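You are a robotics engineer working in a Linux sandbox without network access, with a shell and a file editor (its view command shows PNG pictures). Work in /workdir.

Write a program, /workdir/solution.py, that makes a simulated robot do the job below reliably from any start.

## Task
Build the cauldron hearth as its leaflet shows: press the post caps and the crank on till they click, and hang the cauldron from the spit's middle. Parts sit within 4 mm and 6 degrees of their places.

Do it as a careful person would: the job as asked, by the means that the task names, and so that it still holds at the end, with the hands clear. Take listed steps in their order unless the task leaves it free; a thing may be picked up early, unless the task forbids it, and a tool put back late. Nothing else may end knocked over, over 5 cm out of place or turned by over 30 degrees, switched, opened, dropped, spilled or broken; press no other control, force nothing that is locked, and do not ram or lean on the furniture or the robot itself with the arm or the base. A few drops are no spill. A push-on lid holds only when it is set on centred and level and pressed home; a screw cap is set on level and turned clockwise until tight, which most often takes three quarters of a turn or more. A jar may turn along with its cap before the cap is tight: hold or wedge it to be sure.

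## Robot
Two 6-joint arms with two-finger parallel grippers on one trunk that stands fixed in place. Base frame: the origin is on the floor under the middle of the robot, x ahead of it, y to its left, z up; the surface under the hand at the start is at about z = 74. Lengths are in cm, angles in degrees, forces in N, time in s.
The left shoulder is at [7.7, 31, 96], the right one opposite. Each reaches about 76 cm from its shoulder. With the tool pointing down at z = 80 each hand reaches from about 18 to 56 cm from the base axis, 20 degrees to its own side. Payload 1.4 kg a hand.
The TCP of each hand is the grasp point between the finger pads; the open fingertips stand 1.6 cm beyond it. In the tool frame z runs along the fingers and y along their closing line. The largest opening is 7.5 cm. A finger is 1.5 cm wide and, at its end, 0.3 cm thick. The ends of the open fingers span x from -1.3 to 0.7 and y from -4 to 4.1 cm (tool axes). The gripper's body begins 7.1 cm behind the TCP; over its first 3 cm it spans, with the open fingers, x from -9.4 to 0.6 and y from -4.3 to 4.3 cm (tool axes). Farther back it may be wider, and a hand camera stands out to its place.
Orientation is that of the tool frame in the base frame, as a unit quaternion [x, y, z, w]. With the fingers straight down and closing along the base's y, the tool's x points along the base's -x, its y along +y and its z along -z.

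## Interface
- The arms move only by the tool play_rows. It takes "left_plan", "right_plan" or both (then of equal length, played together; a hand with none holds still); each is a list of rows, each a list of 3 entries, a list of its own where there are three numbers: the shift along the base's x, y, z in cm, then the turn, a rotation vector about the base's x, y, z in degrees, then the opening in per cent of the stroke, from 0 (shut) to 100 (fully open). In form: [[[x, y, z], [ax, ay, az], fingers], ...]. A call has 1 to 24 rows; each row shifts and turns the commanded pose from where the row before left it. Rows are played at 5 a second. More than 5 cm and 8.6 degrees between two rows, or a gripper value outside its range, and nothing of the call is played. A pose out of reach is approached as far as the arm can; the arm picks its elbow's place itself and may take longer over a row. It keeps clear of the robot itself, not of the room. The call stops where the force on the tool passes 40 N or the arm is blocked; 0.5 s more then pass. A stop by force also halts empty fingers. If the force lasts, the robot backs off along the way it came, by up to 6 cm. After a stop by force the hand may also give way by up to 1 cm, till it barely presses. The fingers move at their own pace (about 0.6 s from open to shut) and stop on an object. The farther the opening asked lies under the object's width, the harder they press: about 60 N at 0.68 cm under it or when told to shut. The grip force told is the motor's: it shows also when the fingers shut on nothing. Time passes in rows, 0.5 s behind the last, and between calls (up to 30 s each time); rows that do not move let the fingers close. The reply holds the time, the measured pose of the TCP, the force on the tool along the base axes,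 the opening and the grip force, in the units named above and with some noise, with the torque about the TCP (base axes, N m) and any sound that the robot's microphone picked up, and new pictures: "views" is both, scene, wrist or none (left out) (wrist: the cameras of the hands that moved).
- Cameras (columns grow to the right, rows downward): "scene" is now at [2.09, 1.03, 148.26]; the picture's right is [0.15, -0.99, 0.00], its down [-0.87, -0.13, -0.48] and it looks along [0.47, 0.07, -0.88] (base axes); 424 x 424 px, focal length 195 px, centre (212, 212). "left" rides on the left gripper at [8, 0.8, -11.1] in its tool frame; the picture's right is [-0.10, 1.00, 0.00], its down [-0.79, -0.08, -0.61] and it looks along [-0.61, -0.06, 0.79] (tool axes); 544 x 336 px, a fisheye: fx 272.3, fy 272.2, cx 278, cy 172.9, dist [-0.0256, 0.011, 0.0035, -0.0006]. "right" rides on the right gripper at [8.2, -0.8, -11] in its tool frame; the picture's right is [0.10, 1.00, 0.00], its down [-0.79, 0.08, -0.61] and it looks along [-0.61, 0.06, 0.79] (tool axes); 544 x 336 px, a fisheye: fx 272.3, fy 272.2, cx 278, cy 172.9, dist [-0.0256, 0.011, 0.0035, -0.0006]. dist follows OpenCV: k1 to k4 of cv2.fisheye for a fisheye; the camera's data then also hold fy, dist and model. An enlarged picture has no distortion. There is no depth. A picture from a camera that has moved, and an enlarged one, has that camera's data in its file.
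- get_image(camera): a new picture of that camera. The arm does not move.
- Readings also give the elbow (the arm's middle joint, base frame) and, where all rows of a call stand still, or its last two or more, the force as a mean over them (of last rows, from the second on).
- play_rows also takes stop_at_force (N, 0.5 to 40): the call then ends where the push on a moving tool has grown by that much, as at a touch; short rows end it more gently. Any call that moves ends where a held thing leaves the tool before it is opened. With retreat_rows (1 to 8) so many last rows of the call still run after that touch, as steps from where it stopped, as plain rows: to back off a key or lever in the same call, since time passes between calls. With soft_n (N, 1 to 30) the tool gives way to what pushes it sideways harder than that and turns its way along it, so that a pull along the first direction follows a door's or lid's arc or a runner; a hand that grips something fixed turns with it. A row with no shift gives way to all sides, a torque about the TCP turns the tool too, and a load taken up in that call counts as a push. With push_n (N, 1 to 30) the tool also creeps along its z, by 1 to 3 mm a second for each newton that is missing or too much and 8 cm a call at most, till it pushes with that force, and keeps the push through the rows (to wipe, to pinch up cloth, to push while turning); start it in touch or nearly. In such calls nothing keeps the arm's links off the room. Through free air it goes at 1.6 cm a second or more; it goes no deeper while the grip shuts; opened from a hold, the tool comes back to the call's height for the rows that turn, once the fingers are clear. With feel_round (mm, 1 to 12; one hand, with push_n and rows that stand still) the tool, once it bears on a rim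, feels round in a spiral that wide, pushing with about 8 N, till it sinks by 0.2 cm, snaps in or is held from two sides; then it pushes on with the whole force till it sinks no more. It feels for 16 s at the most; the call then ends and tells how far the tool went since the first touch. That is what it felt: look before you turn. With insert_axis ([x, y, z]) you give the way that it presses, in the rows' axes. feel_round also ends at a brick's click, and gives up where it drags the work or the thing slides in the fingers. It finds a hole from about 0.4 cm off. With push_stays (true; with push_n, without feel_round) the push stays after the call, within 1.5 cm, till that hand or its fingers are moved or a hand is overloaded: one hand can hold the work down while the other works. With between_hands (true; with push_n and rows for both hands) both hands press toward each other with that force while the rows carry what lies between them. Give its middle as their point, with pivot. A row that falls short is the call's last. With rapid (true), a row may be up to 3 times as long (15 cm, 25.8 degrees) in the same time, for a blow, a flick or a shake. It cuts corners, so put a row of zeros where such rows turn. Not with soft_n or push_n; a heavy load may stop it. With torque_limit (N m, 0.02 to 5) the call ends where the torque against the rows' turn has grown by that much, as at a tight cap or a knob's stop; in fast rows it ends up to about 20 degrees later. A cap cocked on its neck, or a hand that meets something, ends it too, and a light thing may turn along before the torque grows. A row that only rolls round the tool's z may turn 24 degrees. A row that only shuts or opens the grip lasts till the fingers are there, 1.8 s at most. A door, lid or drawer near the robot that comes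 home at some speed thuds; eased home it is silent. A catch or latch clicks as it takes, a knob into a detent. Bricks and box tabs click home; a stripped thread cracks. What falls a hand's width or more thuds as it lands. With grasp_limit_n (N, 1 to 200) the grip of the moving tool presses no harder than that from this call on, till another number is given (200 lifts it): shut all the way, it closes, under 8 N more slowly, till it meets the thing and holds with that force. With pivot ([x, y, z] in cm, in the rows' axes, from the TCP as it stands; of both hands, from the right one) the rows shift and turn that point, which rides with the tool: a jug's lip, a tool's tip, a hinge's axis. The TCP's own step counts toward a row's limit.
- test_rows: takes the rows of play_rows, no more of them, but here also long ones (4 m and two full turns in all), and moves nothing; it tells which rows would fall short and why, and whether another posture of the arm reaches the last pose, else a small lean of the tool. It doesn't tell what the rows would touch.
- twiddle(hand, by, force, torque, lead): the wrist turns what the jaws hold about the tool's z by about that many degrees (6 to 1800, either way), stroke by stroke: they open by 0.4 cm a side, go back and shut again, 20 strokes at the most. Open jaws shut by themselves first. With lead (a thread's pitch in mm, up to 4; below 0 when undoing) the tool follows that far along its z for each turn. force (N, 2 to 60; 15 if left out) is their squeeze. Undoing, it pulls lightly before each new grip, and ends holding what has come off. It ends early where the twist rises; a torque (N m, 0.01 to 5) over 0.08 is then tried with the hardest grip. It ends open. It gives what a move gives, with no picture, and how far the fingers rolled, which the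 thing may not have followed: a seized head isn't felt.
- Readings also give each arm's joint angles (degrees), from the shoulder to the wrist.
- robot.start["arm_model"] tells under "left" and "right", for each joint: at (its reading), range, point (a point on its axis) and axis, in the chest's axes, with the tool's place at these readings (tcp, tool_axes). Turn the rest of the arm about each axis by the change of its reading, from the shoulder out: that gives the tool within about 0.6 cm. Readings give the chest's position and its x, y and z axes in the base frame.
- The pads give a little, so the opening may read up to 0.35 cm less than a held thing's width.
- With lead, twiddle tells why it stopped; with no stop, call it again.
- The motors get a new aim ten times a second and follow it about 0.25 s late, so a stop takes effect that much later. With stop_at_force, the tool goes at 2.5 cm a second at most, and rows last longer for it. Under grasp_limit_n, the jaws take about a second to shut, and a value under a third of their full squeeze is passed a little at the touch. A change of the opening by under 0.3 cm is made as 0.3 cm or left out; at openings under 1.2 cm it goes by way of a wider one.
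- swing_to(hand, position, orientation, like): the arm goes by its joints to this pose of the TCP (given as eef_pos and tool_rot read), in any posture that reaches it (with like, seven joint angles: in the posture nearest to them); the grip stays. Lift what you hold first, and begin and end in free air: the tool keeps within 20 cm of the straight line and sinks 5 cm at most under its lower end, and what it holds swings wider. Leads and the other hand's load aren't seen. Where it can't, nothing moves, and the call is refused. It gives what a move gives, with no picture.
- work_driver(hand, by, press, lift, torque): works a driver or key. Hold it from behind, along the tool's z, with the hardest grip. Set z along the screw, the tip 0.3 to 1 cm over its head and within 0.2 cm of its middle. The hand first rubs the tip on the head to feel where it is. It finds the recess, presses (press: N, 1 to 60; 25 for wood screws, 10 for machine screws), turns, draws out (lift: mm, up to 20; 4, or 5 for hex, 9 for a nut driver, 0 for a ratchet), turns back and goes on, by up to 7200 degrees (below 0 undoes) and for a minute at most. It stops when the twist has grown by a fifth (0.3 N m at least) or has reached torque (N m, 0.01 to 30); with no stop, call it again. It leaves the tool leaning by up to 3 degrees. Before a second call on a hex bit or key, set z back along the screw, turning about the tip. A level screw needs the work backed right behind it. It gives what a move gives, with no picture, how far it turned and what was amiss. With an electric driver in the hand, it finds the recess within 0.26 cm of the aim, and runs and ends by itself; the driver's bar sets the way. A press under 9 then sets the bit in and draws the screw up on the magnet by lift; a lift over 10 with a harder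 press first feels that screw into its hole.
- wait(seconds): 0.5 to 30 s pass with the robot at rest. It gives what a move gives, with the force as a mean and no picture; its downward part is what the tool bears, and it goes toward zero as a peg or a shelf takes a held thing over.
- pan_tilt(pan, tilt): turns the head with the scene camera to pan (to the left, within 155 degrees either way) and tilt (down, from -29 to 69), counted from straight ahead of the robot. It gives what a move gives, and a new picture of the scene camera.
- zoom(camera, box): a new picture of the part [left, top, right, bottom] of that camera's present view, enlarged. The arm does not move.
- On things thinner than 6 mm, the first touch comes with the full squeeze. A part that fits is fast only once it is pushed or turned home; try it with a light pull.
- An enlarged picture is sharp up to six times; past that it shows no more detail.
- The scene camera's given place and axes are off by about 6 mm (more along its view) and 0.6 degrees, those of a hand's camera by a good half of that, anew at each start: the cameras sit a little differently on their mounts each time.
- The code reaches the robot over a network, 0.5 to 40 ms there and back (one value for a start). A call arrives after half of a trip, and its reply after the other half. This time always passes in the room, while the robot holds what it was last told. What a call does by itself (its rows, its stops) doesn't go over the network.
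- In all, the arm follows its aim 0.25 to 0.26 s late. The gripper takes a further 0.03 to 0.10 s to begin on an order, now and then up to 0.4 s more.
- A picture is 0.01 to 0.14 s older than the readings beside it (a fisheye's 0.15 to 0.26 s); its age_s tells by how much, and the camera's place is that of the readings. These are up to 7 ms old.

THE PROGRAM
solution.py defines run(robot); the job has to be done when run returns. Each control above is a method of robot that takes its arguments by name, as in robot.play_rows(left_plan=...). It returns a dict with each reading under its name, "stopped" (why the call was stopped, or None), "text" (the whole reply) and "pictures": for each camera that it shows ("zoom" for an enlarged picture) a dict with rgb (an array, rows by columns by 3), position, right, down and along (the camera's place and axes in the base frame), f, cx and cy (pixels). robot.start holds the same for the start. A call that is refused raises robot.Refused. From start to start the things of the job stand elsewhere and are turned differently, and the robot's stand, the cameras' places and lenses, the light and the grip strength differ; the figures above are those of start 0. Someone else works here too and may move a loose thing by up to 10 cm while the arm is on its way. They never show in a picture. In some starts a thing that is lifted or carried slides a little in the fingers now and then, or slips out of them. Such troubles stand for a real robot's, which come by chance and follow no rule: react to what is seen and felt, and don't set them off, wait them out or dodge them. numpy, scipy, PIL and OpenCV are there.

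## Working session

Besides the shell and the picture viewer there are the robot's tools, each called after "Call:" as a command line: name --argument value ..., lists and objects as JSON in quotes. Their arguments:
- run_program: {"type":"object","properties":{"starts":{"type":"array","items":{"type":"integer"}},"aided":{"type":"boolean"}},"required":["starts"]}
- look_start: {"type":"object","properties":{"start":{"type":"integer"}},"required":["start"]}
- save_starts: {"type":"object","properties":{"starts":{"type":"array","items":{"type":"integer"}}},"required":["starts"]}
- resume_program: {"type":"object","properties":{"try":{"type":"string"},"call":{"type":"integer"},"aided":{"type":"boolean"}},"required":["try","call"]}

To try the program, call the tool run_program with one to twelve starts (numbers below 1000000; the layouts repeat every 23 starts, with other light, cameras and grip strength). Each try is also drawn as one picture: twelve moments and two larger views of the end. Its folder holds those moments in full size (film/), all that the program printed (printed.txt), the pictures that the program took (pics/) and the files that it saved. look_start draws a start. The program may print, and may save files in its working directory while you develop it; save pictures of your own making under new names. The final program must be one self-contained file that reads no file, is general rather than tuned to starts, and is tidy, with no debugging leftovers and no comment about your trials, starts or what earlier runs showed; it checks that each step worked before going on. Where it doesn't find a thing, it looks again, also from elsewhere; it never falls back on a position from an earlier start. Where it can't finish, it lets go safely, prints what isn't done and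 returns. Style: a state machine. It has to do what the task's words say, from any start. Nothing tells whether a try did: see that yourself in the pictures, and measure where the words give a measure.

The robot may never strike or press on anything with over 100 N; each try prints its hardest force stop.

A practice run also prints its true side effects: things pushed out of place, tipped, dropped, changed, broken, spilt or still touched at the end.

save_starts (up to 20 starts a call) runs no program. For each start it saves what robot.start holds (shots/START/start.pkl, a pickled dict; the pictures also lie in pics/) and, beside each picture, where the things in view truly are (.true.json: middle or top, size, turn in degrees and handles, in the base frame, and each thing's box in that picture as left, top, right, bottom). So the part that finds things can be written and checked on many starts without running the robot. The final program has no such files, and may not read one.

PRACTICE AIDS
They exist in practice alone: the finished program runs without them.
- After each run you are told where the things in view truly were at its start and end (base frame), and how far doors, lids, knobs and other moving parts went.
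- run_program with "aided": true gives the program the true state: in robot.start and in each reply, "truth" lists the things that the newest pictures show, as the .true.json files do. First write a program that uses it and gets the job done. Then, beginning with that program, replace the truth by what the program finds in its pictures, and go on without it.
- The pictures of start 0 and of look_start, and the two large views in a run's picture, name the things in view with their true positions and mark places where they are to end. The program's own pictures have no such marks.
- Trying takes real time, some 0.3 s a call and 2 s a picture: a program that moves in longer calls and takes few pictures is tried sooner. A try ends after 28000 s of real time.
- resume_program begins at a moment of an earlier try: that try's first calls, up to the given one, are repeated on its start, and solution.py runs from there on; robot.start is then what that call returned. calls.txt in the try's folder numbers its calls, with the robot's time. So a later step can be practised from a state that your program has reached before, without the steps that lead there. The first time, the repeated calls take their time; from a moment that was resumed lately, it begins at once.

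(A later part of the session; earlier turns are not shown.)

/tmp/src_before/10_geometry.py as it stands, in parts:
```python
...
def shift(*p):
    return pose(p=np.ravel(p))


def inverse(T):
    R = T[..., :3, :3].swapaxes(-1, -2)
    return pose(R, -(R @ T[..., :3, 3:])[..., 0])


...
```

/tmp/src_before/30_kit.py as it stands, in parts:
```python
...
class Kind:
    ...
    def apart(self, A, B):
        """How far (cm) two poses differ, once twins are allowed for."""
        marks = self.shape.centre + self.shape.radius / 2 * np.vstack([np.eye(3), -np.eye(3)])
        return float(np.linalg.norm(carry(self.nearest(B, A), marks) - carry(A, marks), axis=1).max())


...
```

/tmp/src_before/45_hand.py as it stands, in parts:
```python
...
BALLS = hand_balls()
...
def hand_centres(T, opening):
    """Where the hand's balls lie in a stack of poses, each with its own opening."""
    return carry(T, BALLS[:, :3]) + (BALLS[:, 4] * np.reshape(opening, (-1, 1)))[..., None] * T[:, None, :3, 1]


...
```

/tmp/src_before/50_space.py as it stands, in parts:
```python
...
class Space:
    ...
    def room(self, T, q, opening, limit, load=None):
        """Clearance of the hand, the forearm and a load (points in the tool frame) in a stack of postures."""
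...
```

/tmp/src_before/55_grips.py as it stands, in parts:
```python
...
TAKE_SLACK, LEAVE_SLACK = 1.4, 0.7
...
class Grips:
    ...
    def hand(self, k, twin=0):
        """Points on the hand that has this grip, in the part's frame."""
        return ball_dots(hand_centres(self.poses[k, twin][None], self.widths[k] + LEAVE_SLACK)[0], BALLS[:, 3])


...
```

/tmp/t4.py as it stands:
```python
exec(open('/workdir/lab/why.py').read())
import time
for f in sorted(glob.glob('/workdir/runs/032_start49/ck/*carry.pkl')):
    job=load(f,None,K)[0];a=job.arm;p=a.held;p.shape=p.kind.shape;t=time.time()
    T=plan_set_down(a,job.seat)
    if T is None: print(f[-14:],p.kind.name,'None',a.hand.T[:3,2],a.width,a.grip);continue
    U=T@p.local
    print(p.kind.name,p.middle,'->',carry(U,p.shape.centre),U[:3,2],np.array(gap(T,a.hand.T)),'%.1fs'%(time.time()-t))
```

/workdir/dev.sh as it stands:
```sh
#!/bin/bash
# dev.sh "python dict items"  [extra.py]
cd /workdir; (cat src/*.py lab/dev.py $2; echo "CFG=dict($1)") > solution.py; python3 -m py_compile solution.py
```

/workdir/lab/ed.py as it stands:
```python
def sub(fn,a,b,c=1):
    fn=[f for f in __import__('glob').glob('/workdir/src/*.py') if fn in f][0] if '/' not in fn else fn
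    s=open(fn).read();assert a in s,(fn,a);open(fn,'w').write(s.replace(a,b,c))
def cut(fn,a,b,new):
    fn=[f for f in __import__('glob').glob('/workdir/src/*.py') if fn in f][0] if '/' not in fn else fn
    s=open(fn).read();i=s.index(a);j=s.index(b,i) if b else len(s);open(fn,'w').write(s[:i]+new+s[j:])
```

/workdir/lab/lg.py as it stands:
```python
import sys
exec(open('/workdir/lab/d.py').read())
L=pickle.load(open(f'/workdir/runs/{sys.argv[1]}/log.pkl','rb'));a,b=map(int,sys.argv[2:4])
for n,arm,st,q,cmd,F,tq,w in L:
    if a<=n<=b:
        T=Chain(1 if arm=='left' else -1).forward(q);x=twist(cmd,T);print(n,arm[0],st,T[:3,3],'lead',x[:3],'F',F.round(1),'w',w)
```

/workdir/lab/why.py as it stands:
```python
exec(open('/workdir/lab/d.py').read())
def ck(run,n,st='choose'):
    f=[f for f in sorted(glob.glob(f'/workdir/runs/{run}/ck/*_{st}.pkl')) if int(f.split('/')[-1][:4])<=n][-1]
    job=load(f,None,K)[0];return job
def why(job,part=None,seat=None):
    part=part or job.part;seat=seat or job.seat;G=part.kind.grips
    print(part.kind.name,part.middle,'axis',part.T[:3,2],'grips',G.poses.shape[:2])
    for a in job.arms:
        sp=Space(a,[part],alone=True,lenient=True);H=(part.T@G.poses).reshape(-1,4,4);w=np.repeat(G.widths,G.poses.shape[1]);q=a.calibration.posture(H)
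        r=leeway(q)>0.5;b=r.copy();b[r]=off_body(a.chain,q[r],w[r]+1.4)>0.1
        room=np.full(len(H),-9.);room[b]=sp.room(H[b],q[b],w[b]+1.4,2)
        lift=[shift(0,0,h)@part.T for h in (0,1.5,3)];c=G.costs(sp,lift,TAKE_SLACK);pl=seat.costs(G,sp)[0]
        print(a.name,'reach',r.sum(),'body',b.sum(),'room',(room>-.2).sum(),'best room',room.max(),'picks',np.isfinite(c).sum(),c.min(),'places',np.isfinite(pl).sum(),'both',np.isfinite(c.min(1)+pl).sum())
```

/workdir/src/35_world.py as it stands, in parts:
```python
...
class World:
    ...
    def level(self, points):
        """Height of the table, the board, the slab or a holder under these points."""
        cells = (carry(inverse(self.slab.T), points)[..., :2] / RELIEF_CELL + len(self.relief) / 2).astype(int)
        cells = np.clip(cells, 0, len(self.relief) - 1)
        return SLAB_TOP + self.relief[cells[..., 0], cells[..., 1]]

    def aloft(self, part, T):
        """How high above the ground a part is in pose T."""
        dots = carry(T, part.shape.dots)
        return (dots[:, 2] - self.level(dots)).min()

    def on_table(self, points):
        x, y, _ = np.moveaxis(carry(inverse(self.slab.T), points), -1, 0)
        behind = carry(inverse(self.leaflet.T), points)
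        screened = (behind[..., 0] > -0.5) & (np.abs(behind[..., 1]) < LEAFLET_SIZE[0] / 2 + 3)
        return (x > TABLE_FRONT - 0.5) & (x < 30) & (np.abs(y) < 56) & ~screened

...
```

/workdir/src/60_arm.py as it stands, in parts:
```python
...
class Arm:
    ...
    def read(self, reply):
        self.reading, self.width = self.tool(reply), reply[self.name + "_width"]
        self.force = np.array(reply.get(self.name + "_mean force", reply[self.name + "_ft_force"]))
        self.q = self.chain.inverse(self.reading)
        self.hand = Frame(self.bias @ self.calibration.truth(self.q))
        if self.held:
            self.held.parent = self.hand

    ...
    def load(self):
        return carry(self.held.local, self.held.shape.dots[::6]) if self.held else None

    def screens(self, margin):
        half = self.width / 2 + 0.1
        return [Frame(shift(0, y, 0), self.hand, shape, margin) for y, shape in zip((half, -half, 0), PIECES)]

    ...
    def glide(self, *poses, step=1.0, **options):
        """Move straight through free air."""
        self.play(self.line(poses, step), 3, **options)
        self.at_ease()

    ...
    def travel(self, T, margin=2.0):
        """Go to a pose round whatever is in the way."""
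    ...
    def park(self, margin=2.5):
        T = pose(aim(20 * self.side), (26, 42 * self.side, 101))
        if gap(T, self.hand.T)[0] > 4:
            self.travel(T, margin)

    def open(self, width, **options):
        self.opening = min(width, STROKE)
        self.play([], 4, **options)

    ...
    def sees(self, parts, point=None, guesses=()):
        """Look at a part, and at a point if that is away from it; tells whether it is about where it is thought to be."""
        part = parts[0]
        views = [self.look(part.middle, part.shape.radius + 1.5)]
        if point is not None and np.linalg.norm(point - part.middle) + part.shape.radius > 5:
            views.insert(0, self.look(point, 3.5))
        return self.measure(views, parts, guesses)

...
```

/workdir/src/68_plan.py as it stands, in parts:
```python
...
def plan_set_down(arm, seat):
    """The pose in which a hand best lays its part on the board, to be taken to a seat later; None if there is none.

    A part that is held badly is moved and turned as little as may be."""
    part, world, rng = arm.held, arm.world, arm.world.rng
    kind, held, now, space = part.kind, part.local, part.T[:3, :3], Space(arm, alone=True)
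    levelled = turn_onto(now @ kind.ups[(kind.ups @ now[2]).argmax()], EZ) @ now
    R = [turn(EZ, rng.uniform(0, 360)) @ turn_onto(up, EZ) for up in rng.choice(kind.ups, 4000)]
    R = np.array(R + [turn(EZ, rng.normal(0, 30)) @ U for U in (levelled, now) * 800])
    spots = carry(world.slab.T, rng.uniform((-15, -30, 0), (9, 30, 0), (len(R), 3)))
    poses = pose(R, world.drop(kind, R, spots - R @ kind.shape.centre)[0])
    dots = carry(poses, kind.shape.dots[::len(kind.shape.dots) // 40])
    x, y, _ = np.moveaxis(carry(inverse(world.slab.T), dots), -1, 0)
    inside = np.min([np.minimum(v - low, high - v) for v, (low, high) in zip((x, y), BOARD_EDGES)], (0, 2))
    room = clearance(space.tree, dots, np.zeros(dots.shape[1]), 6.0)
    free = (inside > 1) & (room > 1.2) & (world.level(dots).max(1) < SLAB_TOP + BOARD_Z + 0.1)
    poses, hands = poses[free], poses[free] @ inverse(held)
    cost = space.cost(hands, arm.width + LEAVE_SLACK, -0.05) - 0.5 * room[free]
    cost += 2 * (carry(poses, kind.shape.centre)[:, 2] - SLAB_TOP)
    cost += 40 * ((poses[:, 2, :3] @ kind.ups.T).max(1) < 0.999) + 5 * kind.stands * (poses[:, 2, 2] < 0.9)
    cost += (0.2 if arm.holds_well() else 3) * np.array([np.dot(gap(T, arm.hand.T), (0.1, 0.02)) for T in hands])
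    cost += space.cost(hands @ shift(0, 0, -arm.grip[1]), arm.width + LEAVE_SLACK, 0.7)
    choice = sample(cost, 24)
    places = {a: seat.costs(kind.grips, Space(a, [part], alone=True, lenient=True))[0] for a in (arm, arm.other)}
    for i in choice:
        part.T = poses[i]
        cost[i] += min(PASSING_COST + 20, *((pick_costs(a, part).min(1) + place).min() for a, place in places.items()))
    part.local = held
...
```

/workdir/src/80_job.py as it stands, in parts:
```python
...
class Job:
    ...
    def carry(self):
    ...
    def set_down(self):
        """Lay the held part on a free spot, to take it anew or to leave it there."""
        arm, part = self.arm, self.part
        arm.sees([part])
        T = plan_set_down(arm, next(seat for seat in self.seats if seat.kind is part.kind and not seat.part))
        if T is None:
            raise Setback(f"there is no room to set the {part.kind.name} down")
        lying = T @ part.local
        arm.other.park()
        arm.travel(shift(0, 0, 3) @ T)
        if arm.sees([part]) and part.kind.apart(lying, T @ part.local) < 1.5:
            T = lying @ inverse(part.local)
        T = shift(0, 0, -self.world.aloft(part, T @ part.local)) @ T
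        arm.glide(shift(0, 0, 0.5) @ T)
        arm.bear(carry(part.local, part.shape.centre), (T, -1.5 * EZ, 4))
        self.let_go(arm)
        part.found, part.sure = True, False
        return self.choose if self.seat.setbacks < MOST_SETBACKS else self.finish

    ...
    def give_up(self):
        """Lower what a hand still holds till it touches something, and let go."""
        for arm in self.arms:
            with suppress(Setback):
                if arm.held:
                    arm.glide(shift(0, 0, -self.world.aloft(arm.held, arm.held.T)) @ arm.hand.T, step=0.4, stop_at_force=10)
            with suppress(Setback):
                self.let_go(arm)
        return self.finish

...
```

View /workdir/start0/pics/000_scene.png

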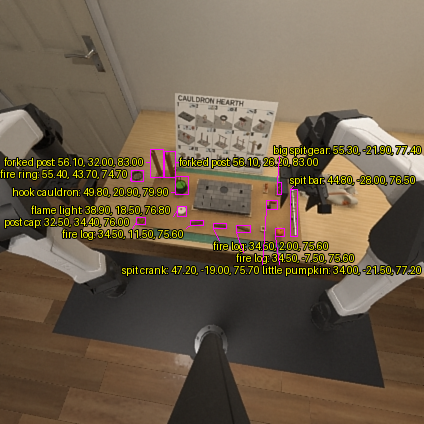

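```bash
cd /workdir; ls runs/032_start49/ runs/032_start49/film
```

```text
[ctx3] Cauldron geometry: leaflet orientation needs hand-vs-pot pitch >=72 deg w/ belly grip (mirror orientation >=56) -> needs handover (camera hits table otherwise).
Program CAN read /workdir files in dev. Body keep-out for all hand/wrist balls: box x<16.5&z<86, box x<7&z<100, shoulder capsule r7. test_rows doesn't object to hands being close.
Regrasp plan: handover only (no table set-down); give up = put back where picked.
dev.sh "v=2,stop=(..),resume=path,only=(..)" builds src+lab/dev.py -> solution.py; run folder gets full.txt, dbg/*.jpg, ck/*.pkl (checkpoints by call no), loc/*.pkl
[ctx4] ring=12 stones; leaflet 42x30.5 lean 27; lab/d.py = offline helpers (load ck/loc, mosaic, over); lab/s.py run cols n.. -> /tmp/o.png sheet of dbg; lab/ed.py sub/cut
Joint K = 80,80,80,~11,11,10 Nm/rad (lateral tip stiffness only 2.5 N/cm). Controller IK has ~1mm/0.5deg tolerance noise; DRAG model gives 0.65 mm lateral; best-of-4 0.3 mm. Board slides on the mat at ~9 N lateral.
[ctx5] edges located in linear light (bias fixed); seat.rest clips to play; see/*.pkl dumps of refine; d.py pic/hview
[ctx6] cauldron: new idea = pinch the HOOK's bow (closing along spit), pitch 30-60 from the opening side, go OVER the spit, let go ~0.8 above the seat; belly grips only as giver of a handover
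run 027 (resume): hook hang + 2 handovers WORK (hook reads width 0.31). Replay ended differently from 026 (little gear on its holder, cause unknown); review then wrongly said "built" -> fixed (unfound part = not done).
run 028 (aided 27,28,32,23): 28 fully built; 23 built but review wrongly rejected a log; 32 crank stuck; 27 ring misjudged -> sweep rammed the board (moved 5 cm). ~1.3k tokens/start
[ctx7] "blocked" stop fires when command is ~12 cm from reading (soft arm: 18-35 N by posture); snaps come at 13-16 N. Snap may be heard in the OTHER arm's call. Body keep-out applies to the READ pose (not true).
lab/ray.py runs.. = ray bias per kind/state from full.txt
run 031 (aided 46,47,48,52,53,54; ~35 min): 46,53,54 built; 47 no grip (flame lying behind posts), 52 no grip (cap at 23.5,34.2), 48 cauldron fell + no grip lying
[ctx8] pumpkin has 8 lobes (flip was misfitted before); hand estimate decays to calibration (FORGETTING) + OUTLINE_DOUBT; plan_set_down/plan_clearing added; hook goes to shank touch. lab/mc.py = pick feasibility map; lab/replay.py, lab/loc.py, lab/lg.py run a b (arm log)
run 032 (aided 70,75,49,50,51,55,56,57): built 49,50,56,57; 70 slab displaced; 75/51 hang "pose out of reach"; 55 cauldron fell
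runs/032_start49/:
calls.txt
ck
dbg
film
film.png
full.txt
loc
log.pkl
pics
printed.txt
see
solution.py

runs/032_start49/film:
00_0s.png
01_49s.png
02_91s.png
03_145s.png
04_216s.png
05_303s.png
06_467s.png
07_647s.png
08_848s.png
09_992s.png
10_1160s.png
11_1297s.png
```

```bash
cd /workdir && python3 - <<'E'
exec(open('/workdir/lab/ed.py').read())
cut('35_','    def aloft(self, part, T):','    def on_table(','')
sub('60_','''    def screens(self, margin):''','''    def aloft(self, T):
        """How high above the ground the hand and its load are in each of a stack of poses."""
        points = np.concatenate([hand_centres(T, self.width + LEAVE_SLACK), carry(T, self.load())], 1)
        return (points[..., 2] - self.world.level(points) - np.r_[BALLS[:, 3], 0 * self.load()[:, 0]]).min(1)

    def screens(self, margin):''')
sub('80_','T = shift(0, 0, -self.world.aloft(part, T @ part.local)) @ T','T = shift(0, 0, -arm.aloft(T[None])[0]) @ T')
sub('80_','''                    arm.glide(shift(0, 0, -self.world.aloft(arm.held, arm.held.T)) @ arm.hand.T, step=0.4, stop_at_force=10)
''','''                    T = arm.hand.T
                    arm.glide(shift(0, 0, -arm.aloft(T[None])[0]) @ T, step=0.4, stop_at_force=10)
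''')
sub('68_','rng.choice(kind.ups, 4000)','rng.choice(kind.ups, 10000)')
sub('68_','(levelled, now) * 800','(levelled, levelled, now) * 1000')
sub('68_','''    cost = space.cost(hands, arm.width + LEAVE_SLACK, -0.05) - 0.5 * room[free]
''','''    fall = np.maximum(-arm.aloft(hands), 0)
    hands[:, 2, 3] += fall
    cost = space.cost(hands, arm.width + LEAVE_SLACK, -0.1) - 0.5 * room[free] + 20 * fall * (1 + fall)
''')
sub('80_','''        lying = T @ part.local
        arm.other.park()
        arm.travel(shift(0, 0, 3) @ T)
        if arm.sees([part]) and part.kind.apart(lying, T @ part.local) < 1.5:
            T = lying @ inverse(part.local)
''','''        lying = T @ part.local
        arm.other.park()
        arm.travel(shift(0, 0, 3) @ T)
        if arm.sees([part]) and part.kind.apart(lying, T @ part.local) < 1.5:
            T = lying @ inverse(part.local)
''')
E
python3 /tmp/t4.py
```

```text
0 flame [55.8 22. 79.58] -> [43.03 32.86 76.8] [-0. 0. 1.] [16.98 6.9] 30.6s
0 ring [31.07 46.13 78.62] -> [34.4 41.87 75.62] [0. -0.02 1. ] [6.18 3.25] 20.3s
0 log [30.8 22.38 78.57] -> [40.39 34.23 75.6] [-0.57 0.82 0. ] [15.38 20.98] 13.7s
0 log [30.99 12.88 78.47] -> [30.54 16.07 75.6] [0.05 1. 0. ] [4.31 2.83] 15.3s
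0 log [30.87 3.44 78.48] -> [29.95 7.36 75.6] [-0.15 0.99 -0. ] [4.97 22.66] 21.2s
0 toadstool [40.59 -13.42 80.44] -> [29.87 3.4 77.38] [-0. -0. 1.] [20.15 2.48] 35.1s
0 pumpkin [31.94 -9.12 80.1] -> [30.09 6.77 77.24] [0. 0. 1.] [16.24 2.27] 21.2s
0 post [52.44 37.23 85.82] -> [42.82 36.33 83.01] [-0. -0. 1.] [9.9 41.16] 13.2s
0 post [52.4 42.93 85.78] -> [35.3 38.53 76.44] [-0.57 0.82 -0. ] [17.72 141.48] 13.9s
0 spit [41.14 -17.17 79.21] -> [33.12 9.93 75.84] [0.04 1. -0.01] [25.97 88.39] 12.9s
0 cap [56.24 38.7 78.78] -> [43.54 40.27 76.02] [0. -0. 1.] [13.1 0.93] 7.4s
0 cap [55.94 50.75 77.97] -> [43.26 41.48 76.05] [0.01 -0.01 1. ] [15.82 1.8] 7.4s
0 big gear [51.41 -11.06 79.93] -> [29.77 8.49 77.47] [-0.8 0.6 -0.] [29.25 53.48] 45.2s
0 little gear [51.43 -5.49 78.71] -> [31.61 -16.49 76.68] [-0.02 1. -0. ] [22.67 3.89] 29.4s
0 crank [43.46 -7.93 78.39] -> [45.7 -6.64 77.49] [0.13 0.35 -0.93] [ 3.81 100.24] 11.7s
0 cauldron [31.28 30.36 82.7] -> [33.39 35.02 79.91] [-0. 0. 1.] [5.78 17.52] 22.7s
0 cauldron [35.74 9.09 93.68] -> [40.06 -6.67 77.36] [-0.6 0.75 -0.29] [24.83 91.5] 12.7s
```

```bash
cd /workdir && sed -i 's/+ 5 \* kind.stands \* (poses/+ 10 * kind.stands * (poses/' src/68_plan.py && ./dev.sh "v=0"
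```

```text
(no output)
```

Call:
run_program --starts '[70,75,51,55,72,77]' --aided true

```text
start 70: the program ran to its end; ended at 2041 s after 1208 calls; force stops 0; side effects: none; picture: runs/033_start70/film.png
truly, at the start (base frame, cm): fire ring middle [41.3, 40.8, 74.7], turned -39.0 degrees; forked post middle [56.1, 27.0, 83.0], turned -90.0 degrees; forked post middle [56.1, 21.2, 83.0], turned 0.0 degrees; spit bar middle [44.8, -33.0, 76.5], turned -90.0 degrees; big spit gear middle [55.3, -26.9, 77.4], turned -180.0 degrees; little spit gear middle [55.3, -21.4, 76.6], turned 180.0 degrees; hook cauldron middle [42.5, 23.7, 79.9], turned 179.0 degrees; fire log middle [34.5, 6.5, 75.6], turned 179.0 degrees; fire log middle [34.5, -3.0, 75.6], turned 179.0 degrees; fire log middle [34.5, -12.5, 75.6], turned 179.0 degrees; little pumpkin middle [31.6, 14.0, 77.2], turned 121.0 degrees; little toadstool middle [40.7, -19.2, 77.4], turned -74.0 degrees; post cap middle [38.0, 30.9, 75.7], turned 130.0 degrees; post cap middle [29.2, 20.1, 75.6], turned -93.0 degrees; spit crank middle [47.2, -24.0, 75.7], turned 0.0 degrees; cauldron hearth board middle [45.3, -3.0, 75.4], turned -90.0 degrees
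truly, at the end (base frame, cm): flame light middle [51.1, -3.0, 78.4], turned 95.0 degrees; fire ring middle [51.1, -3.1, 77.8], turned -14.0 degrees; forked post middle [51.1, -10.4, 83.6], turned -90.0 degrees; forked post middle [51.1, 4.6, 83.6], turned -90.0 degrees; spit bar middle [51.1, -3.3, 90.1], turned 1.0 degrees; big spit gear middle [51.2, -11.9, 90.0], turned -179.0 degrees; little spit gear middle [51.2, -12.7, 90.0], turned -179.0 degrees; hook cauldron middle [51.1, -2.8, 85.9], turned -91.0 degrees; fire log middle [44.6, 3.6, 77.8], turned 115.0 degrees; fire log middle [43.1, 3.5, 77.8], turned 0.0 degrees; fire log middle [43.9, 3.6, 78.9], turned 178.0 degrees; little pumpkin middle [43.9, -11.9, 77.8], turned 97.0 degrees; little toadstool middle [43.5, -5.9, 78.0], turned -91.0 degrees; post cap middle [51.1, -10.4, 91.9], turned -89.0 degrees; post cap middle [51.1, 4.6, 91.9], turned -90.0 degrees; spit crank middle [51.2, -15.3, 88.7], turned 177.0 degrees
506 setback: the cap can't be put on as it is held
580 setback: the cap isn't where it was
713 setback: the cap doesn't go in
827 setback: the cap doesn't go in
956 setback: a pose is out of reach
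974 setback: the fingers missed the little gear
1208 the hearth is built

start 75: the program ran to its end; ended at 1384 s after 780 calls; force stops 0; side effects: none; picture: runs/033_start75/film.png
truly, at the start (base frame, cm): flame light middle [23.8, 17.1, 76.4], turned -25.0 degrees; fire ring middle [42.8, 47.0, 74.7], turned -177.0 degrees; forked post middle [51.1, 32.0, 83.0], turned -90.0 degrees; forked post middle [51.1, 26.2, 83.0], turned 0.0 degrees; spit bar middle [39.8, -28.0, 76.5], turned -90.0 degrees; big spit gear middle [50.3, -21.9, 77.4], turned 180.0 degrees; little spit gear middle [50.3, -16.4, 76.6], turned 180.0 degrees; hook cauldron middle [52.2, 19.8, 79.9], turned 9.0 degrees; fire log middle [29.5, 11.5, 75.6], turned 176.0 degrees; fire log middle [29.5, 2.0, 75.6], turned 176.0 degrees; fire log middle [29.5, -7.5, 75.6], turned 176.0 degrees; little pumpkin middle [26.0, -21.1, 77.2], turned 43.0 degrees; little toadstool middle [24.4, -14.0, 76.5], turned -71.0 degrees; post cap middle [23.5, 34.2, 75.1], turned 105.0 degrees; post cap middle [25.8, 5.4, 76.0], turned 104.0 degrees; spit crank middle [42.2, -19.0, 75.7], turned 0.0 degrees
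truly, at the end (base frame, cm): flame light middle [46.1, 2.0, 78.4], turned -130.0 degrees; fire ring middle [46.1, 1.9, 77.8], turned 60.0 degrees; forked post middle [46.1, -5.5, 83.6], turned -90.0 degrees; forked post middle [46.1, 9.5, 83.6], turned -90.0 degrees; spit bar middle [46.1, 1.6, 90.1], turned 0.0 degrees; big spit gear middle [46.1, -7.1, 90.0], turned -180.0 degrees; little spit gear middle [46.1, -7.9, 90.0], turned -180.0 degrees; hook cauldron middle [46.1, 2.0, 85.9], turned -91.0 degrees; fire log middle [39.6, 8.5, 77.8], turned 114.0 degrees; fire log middle [38.1, 8.4, 77.8], turned 0.0 degrees; fire log middle [38.9, 8.4, 78.9], turned 177.0 degrees; little pumpkin middle [38.9, -7.0, 77.8], turned -23.0 degrees; little toadstool middle [38.5, -1.0, 78.0], turned -29.0 degrees; post cap middle [46.1, -5.5, 91.9], turned 90.0 degrees; post cap middle [46.1, 9.5, 91.9], turned 89.0 degrees; spit crank middle [46.1, -10.4, 88.7], turned 162.0 degrees
92 setback: the flame isn't where it was
481 setback: the cap can't be put on as it is held
780 the hearth is built

start 51: the program ran to its end; ended at 1881 s after 1026 calls; force stops 0; side effects: none; picture: runs/033_start51/film.png
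truly, at the start (base frame, cm): flame light middle [26.1, 23.4, 76.8], turned 44.0 degrees; fire ring middle [42.5, 35.3, 74.7], turned 5.0 degrees; forked post middle [51.1, 27.0, 83.0], turned -90.0 degrees; forked post middle [51.1, 21.2, 83.0], turned 0.0 degrees; spit bar middle [39.8, -33.0, 76.5], turned -90.0 degrees; big spit gear middle [50.3, -26.9, 77.4], turned 180.0 degrees; little spit gear middle [50.3, -21.4, 76.6], turned 180.0 degrees; hook cauldron middle [47.5, 14.0, 79.9], turned -166.0 degrees; fire log middle [29.5, 6.5, 75.6], turned 177.0 degrees; fire log middle [29.5, -3.0, 75.6], turned 177.0 degrees; fire log middle [29.5, -12.5, 75.6], turned 176.0 degrees; little pumpkin middle [25.4, -23.6, 77.2], turned -148.0 degrees; little toadstool middle [32.7, -19.7, 77.4], turned -157.0 degrees; post cap middle [49.4, 36.6, 75.1], turned -77.0 degrees; post cap middle [35.7, 13.4, 76.0], turned 115.0 degrees; spit crank middle [42.2, -24.0, 75.7], turned 0.0 degrees
truly, at the end (base frame, cm): flame light middle [46.1, -2.9, 78.4], turned 104.0 degrees; fire ring middle [46.1, -2.8, 77.8], turned 33.0 degrees; forked post middle [46.1, -10.5, 83.6], turned -90.0 degrees; forked post middle [46.1, 4.6, 83.6], turned -90.0 degrees; spit bar middle [46.1, -3.3, 90.1], turned -180.0 degrees; big spit gear middle [46.2, -12.0, 90.0], turned -180.0 degrees; little spit gear middle [46.2, -12.9, 90.0], turned -180.0 degrees; hook cauldron middle [46.1, -2.9, 85.9], turned -90.0 degrees; fire log middle [39.7, 3.5, 77.8], turned 52.0 degrees; fire log middle [38.2, 3.4, 77.8], turned 144.0 degrees; fire log middle [38.9, 3.6, 78.9], turned 108.0 degrees; little pumpkin middle [38.9, -12.0, 77.8], turned -52.0 degrees; little toadstool middle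 [38.6, -6.0, 78.0], turned 150.0 degrees; post cap middle [46.1, -10.5, 91.9], turned -90.0 degrees; post cap middle [46.1, 4.6, 91.9], turned 89.0 degrees; spit crank middle [46.2, -15.4, 88.7], turned 3.0 degrees
557 setback: the fingers missed the little gear
575 setback: the fingers missed the little gear
592 setback: the fingers missed the little gear
609 setback: the fingers missed the little gear
626 setback: the fingers missed the little gear
643 setback: the fingers missed the little gear
837 setback: the cauldron doesn't sit right
945 setback: the cauldron doesn't sit right
1026 the hearth is built

start 55: the program ran to its end; ended at 1344 s after 719 calls; force stops 0; side effects: none; picture: runs/033_start55/film.png
truly, at the start (base frame, cm): flame light middle [47.2, 33.2, 76.8], turned 78.0 degrees; fire ring middle [62.2, 45.6, 74.7], turned 112.0 degrees; forked post middle [56.1, 37.0, 83.0], turned -90.0 degrees; forked post middle [56.1, 31.2, 83.0], turned 0.0 degrees; spit bar middle [44.8, -23.0, 76.5], turned -90.0 degrees; big spit gear middle [55.3, -16.9, 77.4], turned 180.0 degrees; little spit gear middle [55.3, -11.4, 76.6], turned 180.0 degrees; hook cauldron middle [48.7, 24.6, 79.9], turned 124.0 degrees; fire log middle [34.5, 16.5, 75.6], turned 177.0 degrees; fire log middle [34.5, 7.0, 75.6], turned 177.0 degrees; fire log middle [34.5, -2.5, 75.6], turned 177.0 degrees; little pumpkin middle [31.9, -10.5, 77.2], turned -113.0 degrees; little toadstool middle [32.6, -16.4, 77.4], turned 162.0 degrees; post cap middle [30.9, 36.9, 76.0], turned 126.0 degrees; post cap middle [38.6, 22.7, 76.0], turned 89.0 degrees; spit crank middle [47.2, -14.0, 75.7], turned 0.0 degrees
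truly, at the end (base frame, cm): flame light middle [51.0, 7.0, 78.4], turned 15.0 degrees; fire ring middle [51.0, 7.0, 77.8], turned 75.0 degrees; forked post middle [51.1, -0.5, 83.6], turned -90.0 degrees; forked post middle [51.1, 14.5, 83.6], turned -90.0 degrees; spit bar middle [51.1, 6.7, 90.1], turned 0.0 degrees; big spit gear middle [51.1, -2.0, 90.0], turned 0.0 degrees; little spit gear middle [55.1, -11.4, 76.7], turned 0.0 degrees; hook cauldron middle [48.7, 24.6, 79.9], turned 124.0 degrees; fire log middle [44.6, 13.5, 77.8], turned 158.0 degrees; fire log middle [43.1, 13.4, 77.8], turned 145.0 degrees; fire log middle [43.9, 13.4, 78.9], turned 103.0 degrees; little pumpkin middle [43.9, -2.0, 77.8], turned -112.0 degrees; little toadstool middle [43.5, 4.0, 78.0], turned -121.0 degrees; post cap middle [51.1, -0.5, 91.9], turned 90.0 degrees; post cap middle [51.1, 14.5, 91.9], turned 89.0 degrees; spit crank middle [47.2, -14.0, 75.7], turned 0.0 degrees
408 setback: the spit has slid in the fingers
411 setback: the spit is slipping from the fingers
431 setback: the spit isn't where it was
604 setback: the fingers missed the little gear
621 setback: the fingers missed the little gear
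644 setback: stopped in row 3 (right hand): the held thing left the tool; the commanded pose is now the measured one
651 setback: a pose is out of reach
664 setback: the fingers missed the little gear
680 setback: the fingers missed the little gear
698 setback: the fingers missed the little gear
715 setback: the fingers missed the little gear
719 not done: little gear, crank, cauldron

start 72: the program ran to its end; ended at 1249 s after 726 calls; force stops 0; side effects: none; picture: runs/033_start72/film.png
truly, at the start (base frame, cm): flame light middle [54.4, 20.9, 76.8], turned -25.0 degrees; fire ring middle [29.8, 44.9, 75.6], turned 95.0 degrees; forked post middle [51.1, 42.0, 83.0], turned -90.0 degrees; forked post middle [51.1, 36.2, 83.0], turned 0.0 degrees; spit bar middle [39.8, -18.0, 76.5], turned -90.0 degrees; big spit gear middle [50.3, -11.9, 77.4], turned 180.0 degrees; little spit gear middle [50.3, -6.4, 76.6], turned 180.0 degrees; hook cauldron middle [29.7, 29.2, 79.9], turned -87.0 degrees; fire log middle [29.5, 21.5, 75.6], turned 178.0 degrees; fire log middle [29.5, 12.0, 75.6], turned 178.0 degrees; fire log middle [29.5, 2.5, 75.6], turned 178.0 degrees; little pumpkin middle [30.4, -9.9, 77.2], turned -91.0 degrees; little toadstool middle [39.1, -14.2, 77.4], turned 7.0 degrees; post cap middle [54.5, 49.5, 75.1], turned 95.0 degrees; post cap middle [54.7, 37.6, 76.0], turned 114.0 degrees; spit crank middle [42.2, -9.0, 75.7], turned 0.0 degrees
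truly, at the end (base frame, cm): flame light middle [46.0, 12.0, 78.4], turned -40.0 degrees; fire ring middle [46.1, 12.0, 77.8], turned 0.0 degrees; forked post middle [46.1, 4.5, 83.6], turned -90.0 degrees; forked post middle [46.1, 19.5, 83.6], turned -89.0 degrees; spit bar middle [46.1, 11.7, 90.1], turned -179.0 degrees; big spit gear middle [46.2, 3.0, 90.0], turned -179.0 degrees; little spit gear middle [46.2, 2.2, 90.0], turned -179.0 degrees; hook cauldron middle [46.1, 12.0, 85.9], turned -90.0 degrees; fire log middle [39.6, 18.6, 77.8], turned 51.0 degrees; fire log middle [38.1, 18.4, 77.8], turned 144.0 degrees; fire log middle [38.9, 18.6, 78.9], turned 108.0 degrees; little pumpkin middle [38.9, 3.0, 77.8], turned -82.0 degrees; little toadstool middle [38.5, 9.0, 78.0], turned 62.0 degrees; post cap middle [46.1, 4.5, 91.9], turned 91.0 degrees; post cap middle [46.1, 19.5, 91.9], turned 91.0 degrees; spit crank middle [46.2, -0.3, 88.7], turned 179.0 degrees
726 the hearth is built

start 77: the program ran to its end; ended at 856 s after 453 calls; force stops 0; side effects: none; picture: runs/033_start77/film.png
truly, at the start (base frame, cm): flame light middle [25.6, 20.8, 76.8], turned 81.0 degrees; fire ring middle [38.8, 28.7, 75.6], turned 14.0 degrees; forked post middle [51.1, 27.0, 83.0], turned -90.0 degrees; forked post middle [51.1, 21.2, 83.0], turned 0.0 degrees; spit bar middle [39.8, -33.0, 76.5], turned -90.0 degrees; big spit gear middle [50.3, -26.9, 77.4], turned -180.0 degrees; little spit gear middle [50.3, -21.4, 76.6], turned 180.0 degrees; hook cauldron middle [50.3, 15.0, 79.9], turned -70.0 degrees; fire log middle [29.5, 6.5, 75.6], turned 179.0 degrees; fire log middle [29.5, -3.0, 75.6], turned 179.0 degrees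; fire log middle [29.5, -12.5, 75.6], turned 179.0 degrees; little pumpkin middle [21.3, -22.0, 75.9], turned 48.0 degrees; little toadstool middle [29.0, -28.9, 77.4], turned -4.0 degrees; post cap middle [35.9, 36.0, 75.1], turned -84.0 degrees; post cap middle [33.5, 12.8, 76.0], turned 24.0 degrees; spit crank middle [42.2, -24.0, 75.7], turned 0.0 degrees
truly, at the end (base frame, cm): flame light middle [46.2, -3.0, 78.4], turned 137.0 degrees; fire ring middle [46.3, -3.0, 77.8], turned 45.0 degrees; forked post middle [51.1, 27.0, 83.0], turned -90.0 degrees; forked post middle [51.1, 21.2, 83.0], turned 0.0 degrees; spit bar middle [39.8, -33.0, 76.5], turned -90.0 degrees; big spit gear middle [50.3, -26.9, 77.5], turned 0.0 degrees; little spit gear middle [50.3, -21.4, 76.7], turned 0.0 degrees; hook cauldron middle [50.3, 15.0, 79.9], turned -70.0 degrees; fire log middle [42.6, -0.1, 77.8], turned -177.0 degrees; fire log middle [37.0, -0.4, 77.8], turned -142.0 degrees; fire log middle [37.5, 3.9, 77.8], turned -128.0 degrees; little pumpkin middle [21.3, -22.0, 75.9], turned 48.0 degrees; little toadstool middle [29.0, -28.9, 77.4], turned -4.0 degrees; post cap middle [35.9, 36.0, 75.1], turned -84.0 degrees; post cap middle [33.5, 12.8, 76.0], turned 24.0 degrees; spit crank middle [42.2, -24.0, 75.7], turned 0.0 degrees
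217 setback: the log isn't where it was
261 setback: the log doesn't sit right
265 setback: the log isn't where it was
310 setback: the log doesn't sit right
379 setback: the log doesn't sit right
400 setback: the fingers missed the log
424 setback: the fingers missed the log
448 setback: the fingers missed the log
453 not done: log, toadstool, pumpkin, post, post, spit, cap, cap, big gear, little gear, crank, cauldron
```

```bash
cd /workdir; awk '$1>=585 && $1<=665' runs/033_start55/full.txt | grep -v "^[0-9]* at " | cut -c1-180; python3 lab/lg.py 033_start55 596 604
```

```text
585 - push 6s
588 - release 2s
589 see big gear [0.86 0.89 0.99] h 0.05 p 0.06 0.1 e [0.13 -0. 0.09] tilt 89.9/90 ray -0.2%
589 miss [-0. 0.03 0.32]
589 placed big gear miss [-0. 0.03 0.32] true off [-0.2 0. -0.1] 738s
589 - choose 0s
589 plan little gear right w 3.43 pad [-0.3 0. 0.6] z [-0. 0.6 -0.8] off 3.00
593 see little gear [0. 0.92] h 0.04 p 0.03 0.1 e [0.14 -0.15 -0.02] tilt 90.1/90 ray -0.1%
595 see little gear [0. 0.93] h 0.18 p 0.08 0.3 e [0.14 -0.07 0. ] tilt 90.2/90 ray -0.3%
604 setback: the fingers missed the little gear
607 - recover 3s
612 inspect little gear True [0.33 0.78] [54.9 -9.9 76.6] e [0.12 0.11 -0.14] tilt 91.5/90 ray 0.8%
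612 - choose 12s
612 plan little gear right w 3.43 pad [0.2 0. 0.7] z [-0.1 0.8 -0.7] off 3.00
615 see little gear [0.9 0.92] h 0.11 p 0.12 0.5 e [0.1 0. -0.03] tilt 90.3/90 ray 0.0%
617 see little gear [0.92 0.9] h 0.17 p 0.05 0.1 e [0.13 0.05 -0.03] tilt 90.3/90 ray 0.3%
621 setback: the fingers missed the little gear
624 - recover 2s
628 inspect little gear True [0.31 0.88] [54.9 -9.9 76.7] e [0.13 0.06 -0.05] tilt 90.2/90 ray 0.6%
628 - choose 10s
628 plan little gear right w 3.43 pad [-0.3 0. 0.6] z [-0.1 0.5 -0.9] off 3.00
631 see little gear [0. 0.89] h 0.00 p 0.00 0.2 e [0.15 -0.1 -0.12] tilt 90.4/90 ray 0.6%
633 see little gear [0. 0.93] h 0.15 p 0.07 0.3 e [0.13 -0.03 -0.12] tilt 90.3/90 ray 0.6%
644 > stopped in row 3 (right hand): the held thing left the tool; the commanded pose is now the measured one
644 setback: stopped in row 3 (right hand): the held thing left the tool; the commanded pose is now the measured one
647 - recover 3s
647 - choose 0s
647 plan little gear right w 3.43 pad [0.3 0. 0.6] z [-0.1 0.6 -0.8] off 3.00
651 see little gear [0.96 0.91] h 0.12 p 0.12 0.5 e [0.25 0.09 0.04] tilt 90.5/90 ray 0.2%
651 setback: a pose is out of reach
654 - recover 1s
654 - choose 0s
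654 plan little gear right w 3.43 pad [0.2 0. 0.7] z [0.1 0.8 -0.6] off 3.00
657 see little gear [0.95 0.89] h 0.14 p 0.14 0.3 e [0.25 -0.08 0.08] tilt 90.2/90 ray -0.5%
659 see little gear [0.92 0.89] h 0.21 p 0.07 0.1 e [0.25 -0.01 0.07] tilt 90.3/90 ray -0.2%
664 setback: the fingers missed the little gear
0 596 r pick [55.27 -12.94 78.26] lead [0.08 0.14 -0.22] F [-2.1 0.2 0.5] w 4.83
0 597 r pick [55.38 -12.92 78.34] lead [0.03 0.09 -0.22] F [-2.2 -0.2 0.6] w 4.83
0 598 r pick [55.32 -12.11 77.53] lead [0.05 0.26 -0.13] F [2.8 -0.5 0.9] w 4.81
0 599 r pick [55.31 -12.09 77.52] lead [0.03 0.34 -0.06] F [1.9 -0.7 1.] w 4.81
0 600 r pick [55.34 -12.06 77.51] lead [-0.07 0.38 -0.15] F [1.7 -1. 1.5] w 4.81
0 601 r pick [55.35 -12.04 77.49] lead [-0.27 0.41 -0.43] F [2.3 -1.6 1.8] w 4.81
0 602 r pick [55.26 -12.02 77.5] lead [-0.41 0.42 -0.77] F [-1. -0.7 1.6] w 4.81
0 603 r pick [55.54 -11.99 77.42] lead [-0.69 0.39 -0.69] F [2.7 -1.7 1.4] w 3.88
0 604 r pick [55.55 -11.99 77.42] lead [-0.7 0.39 -0.69] F [2.7 -1.8 1.4] w 3.88
```

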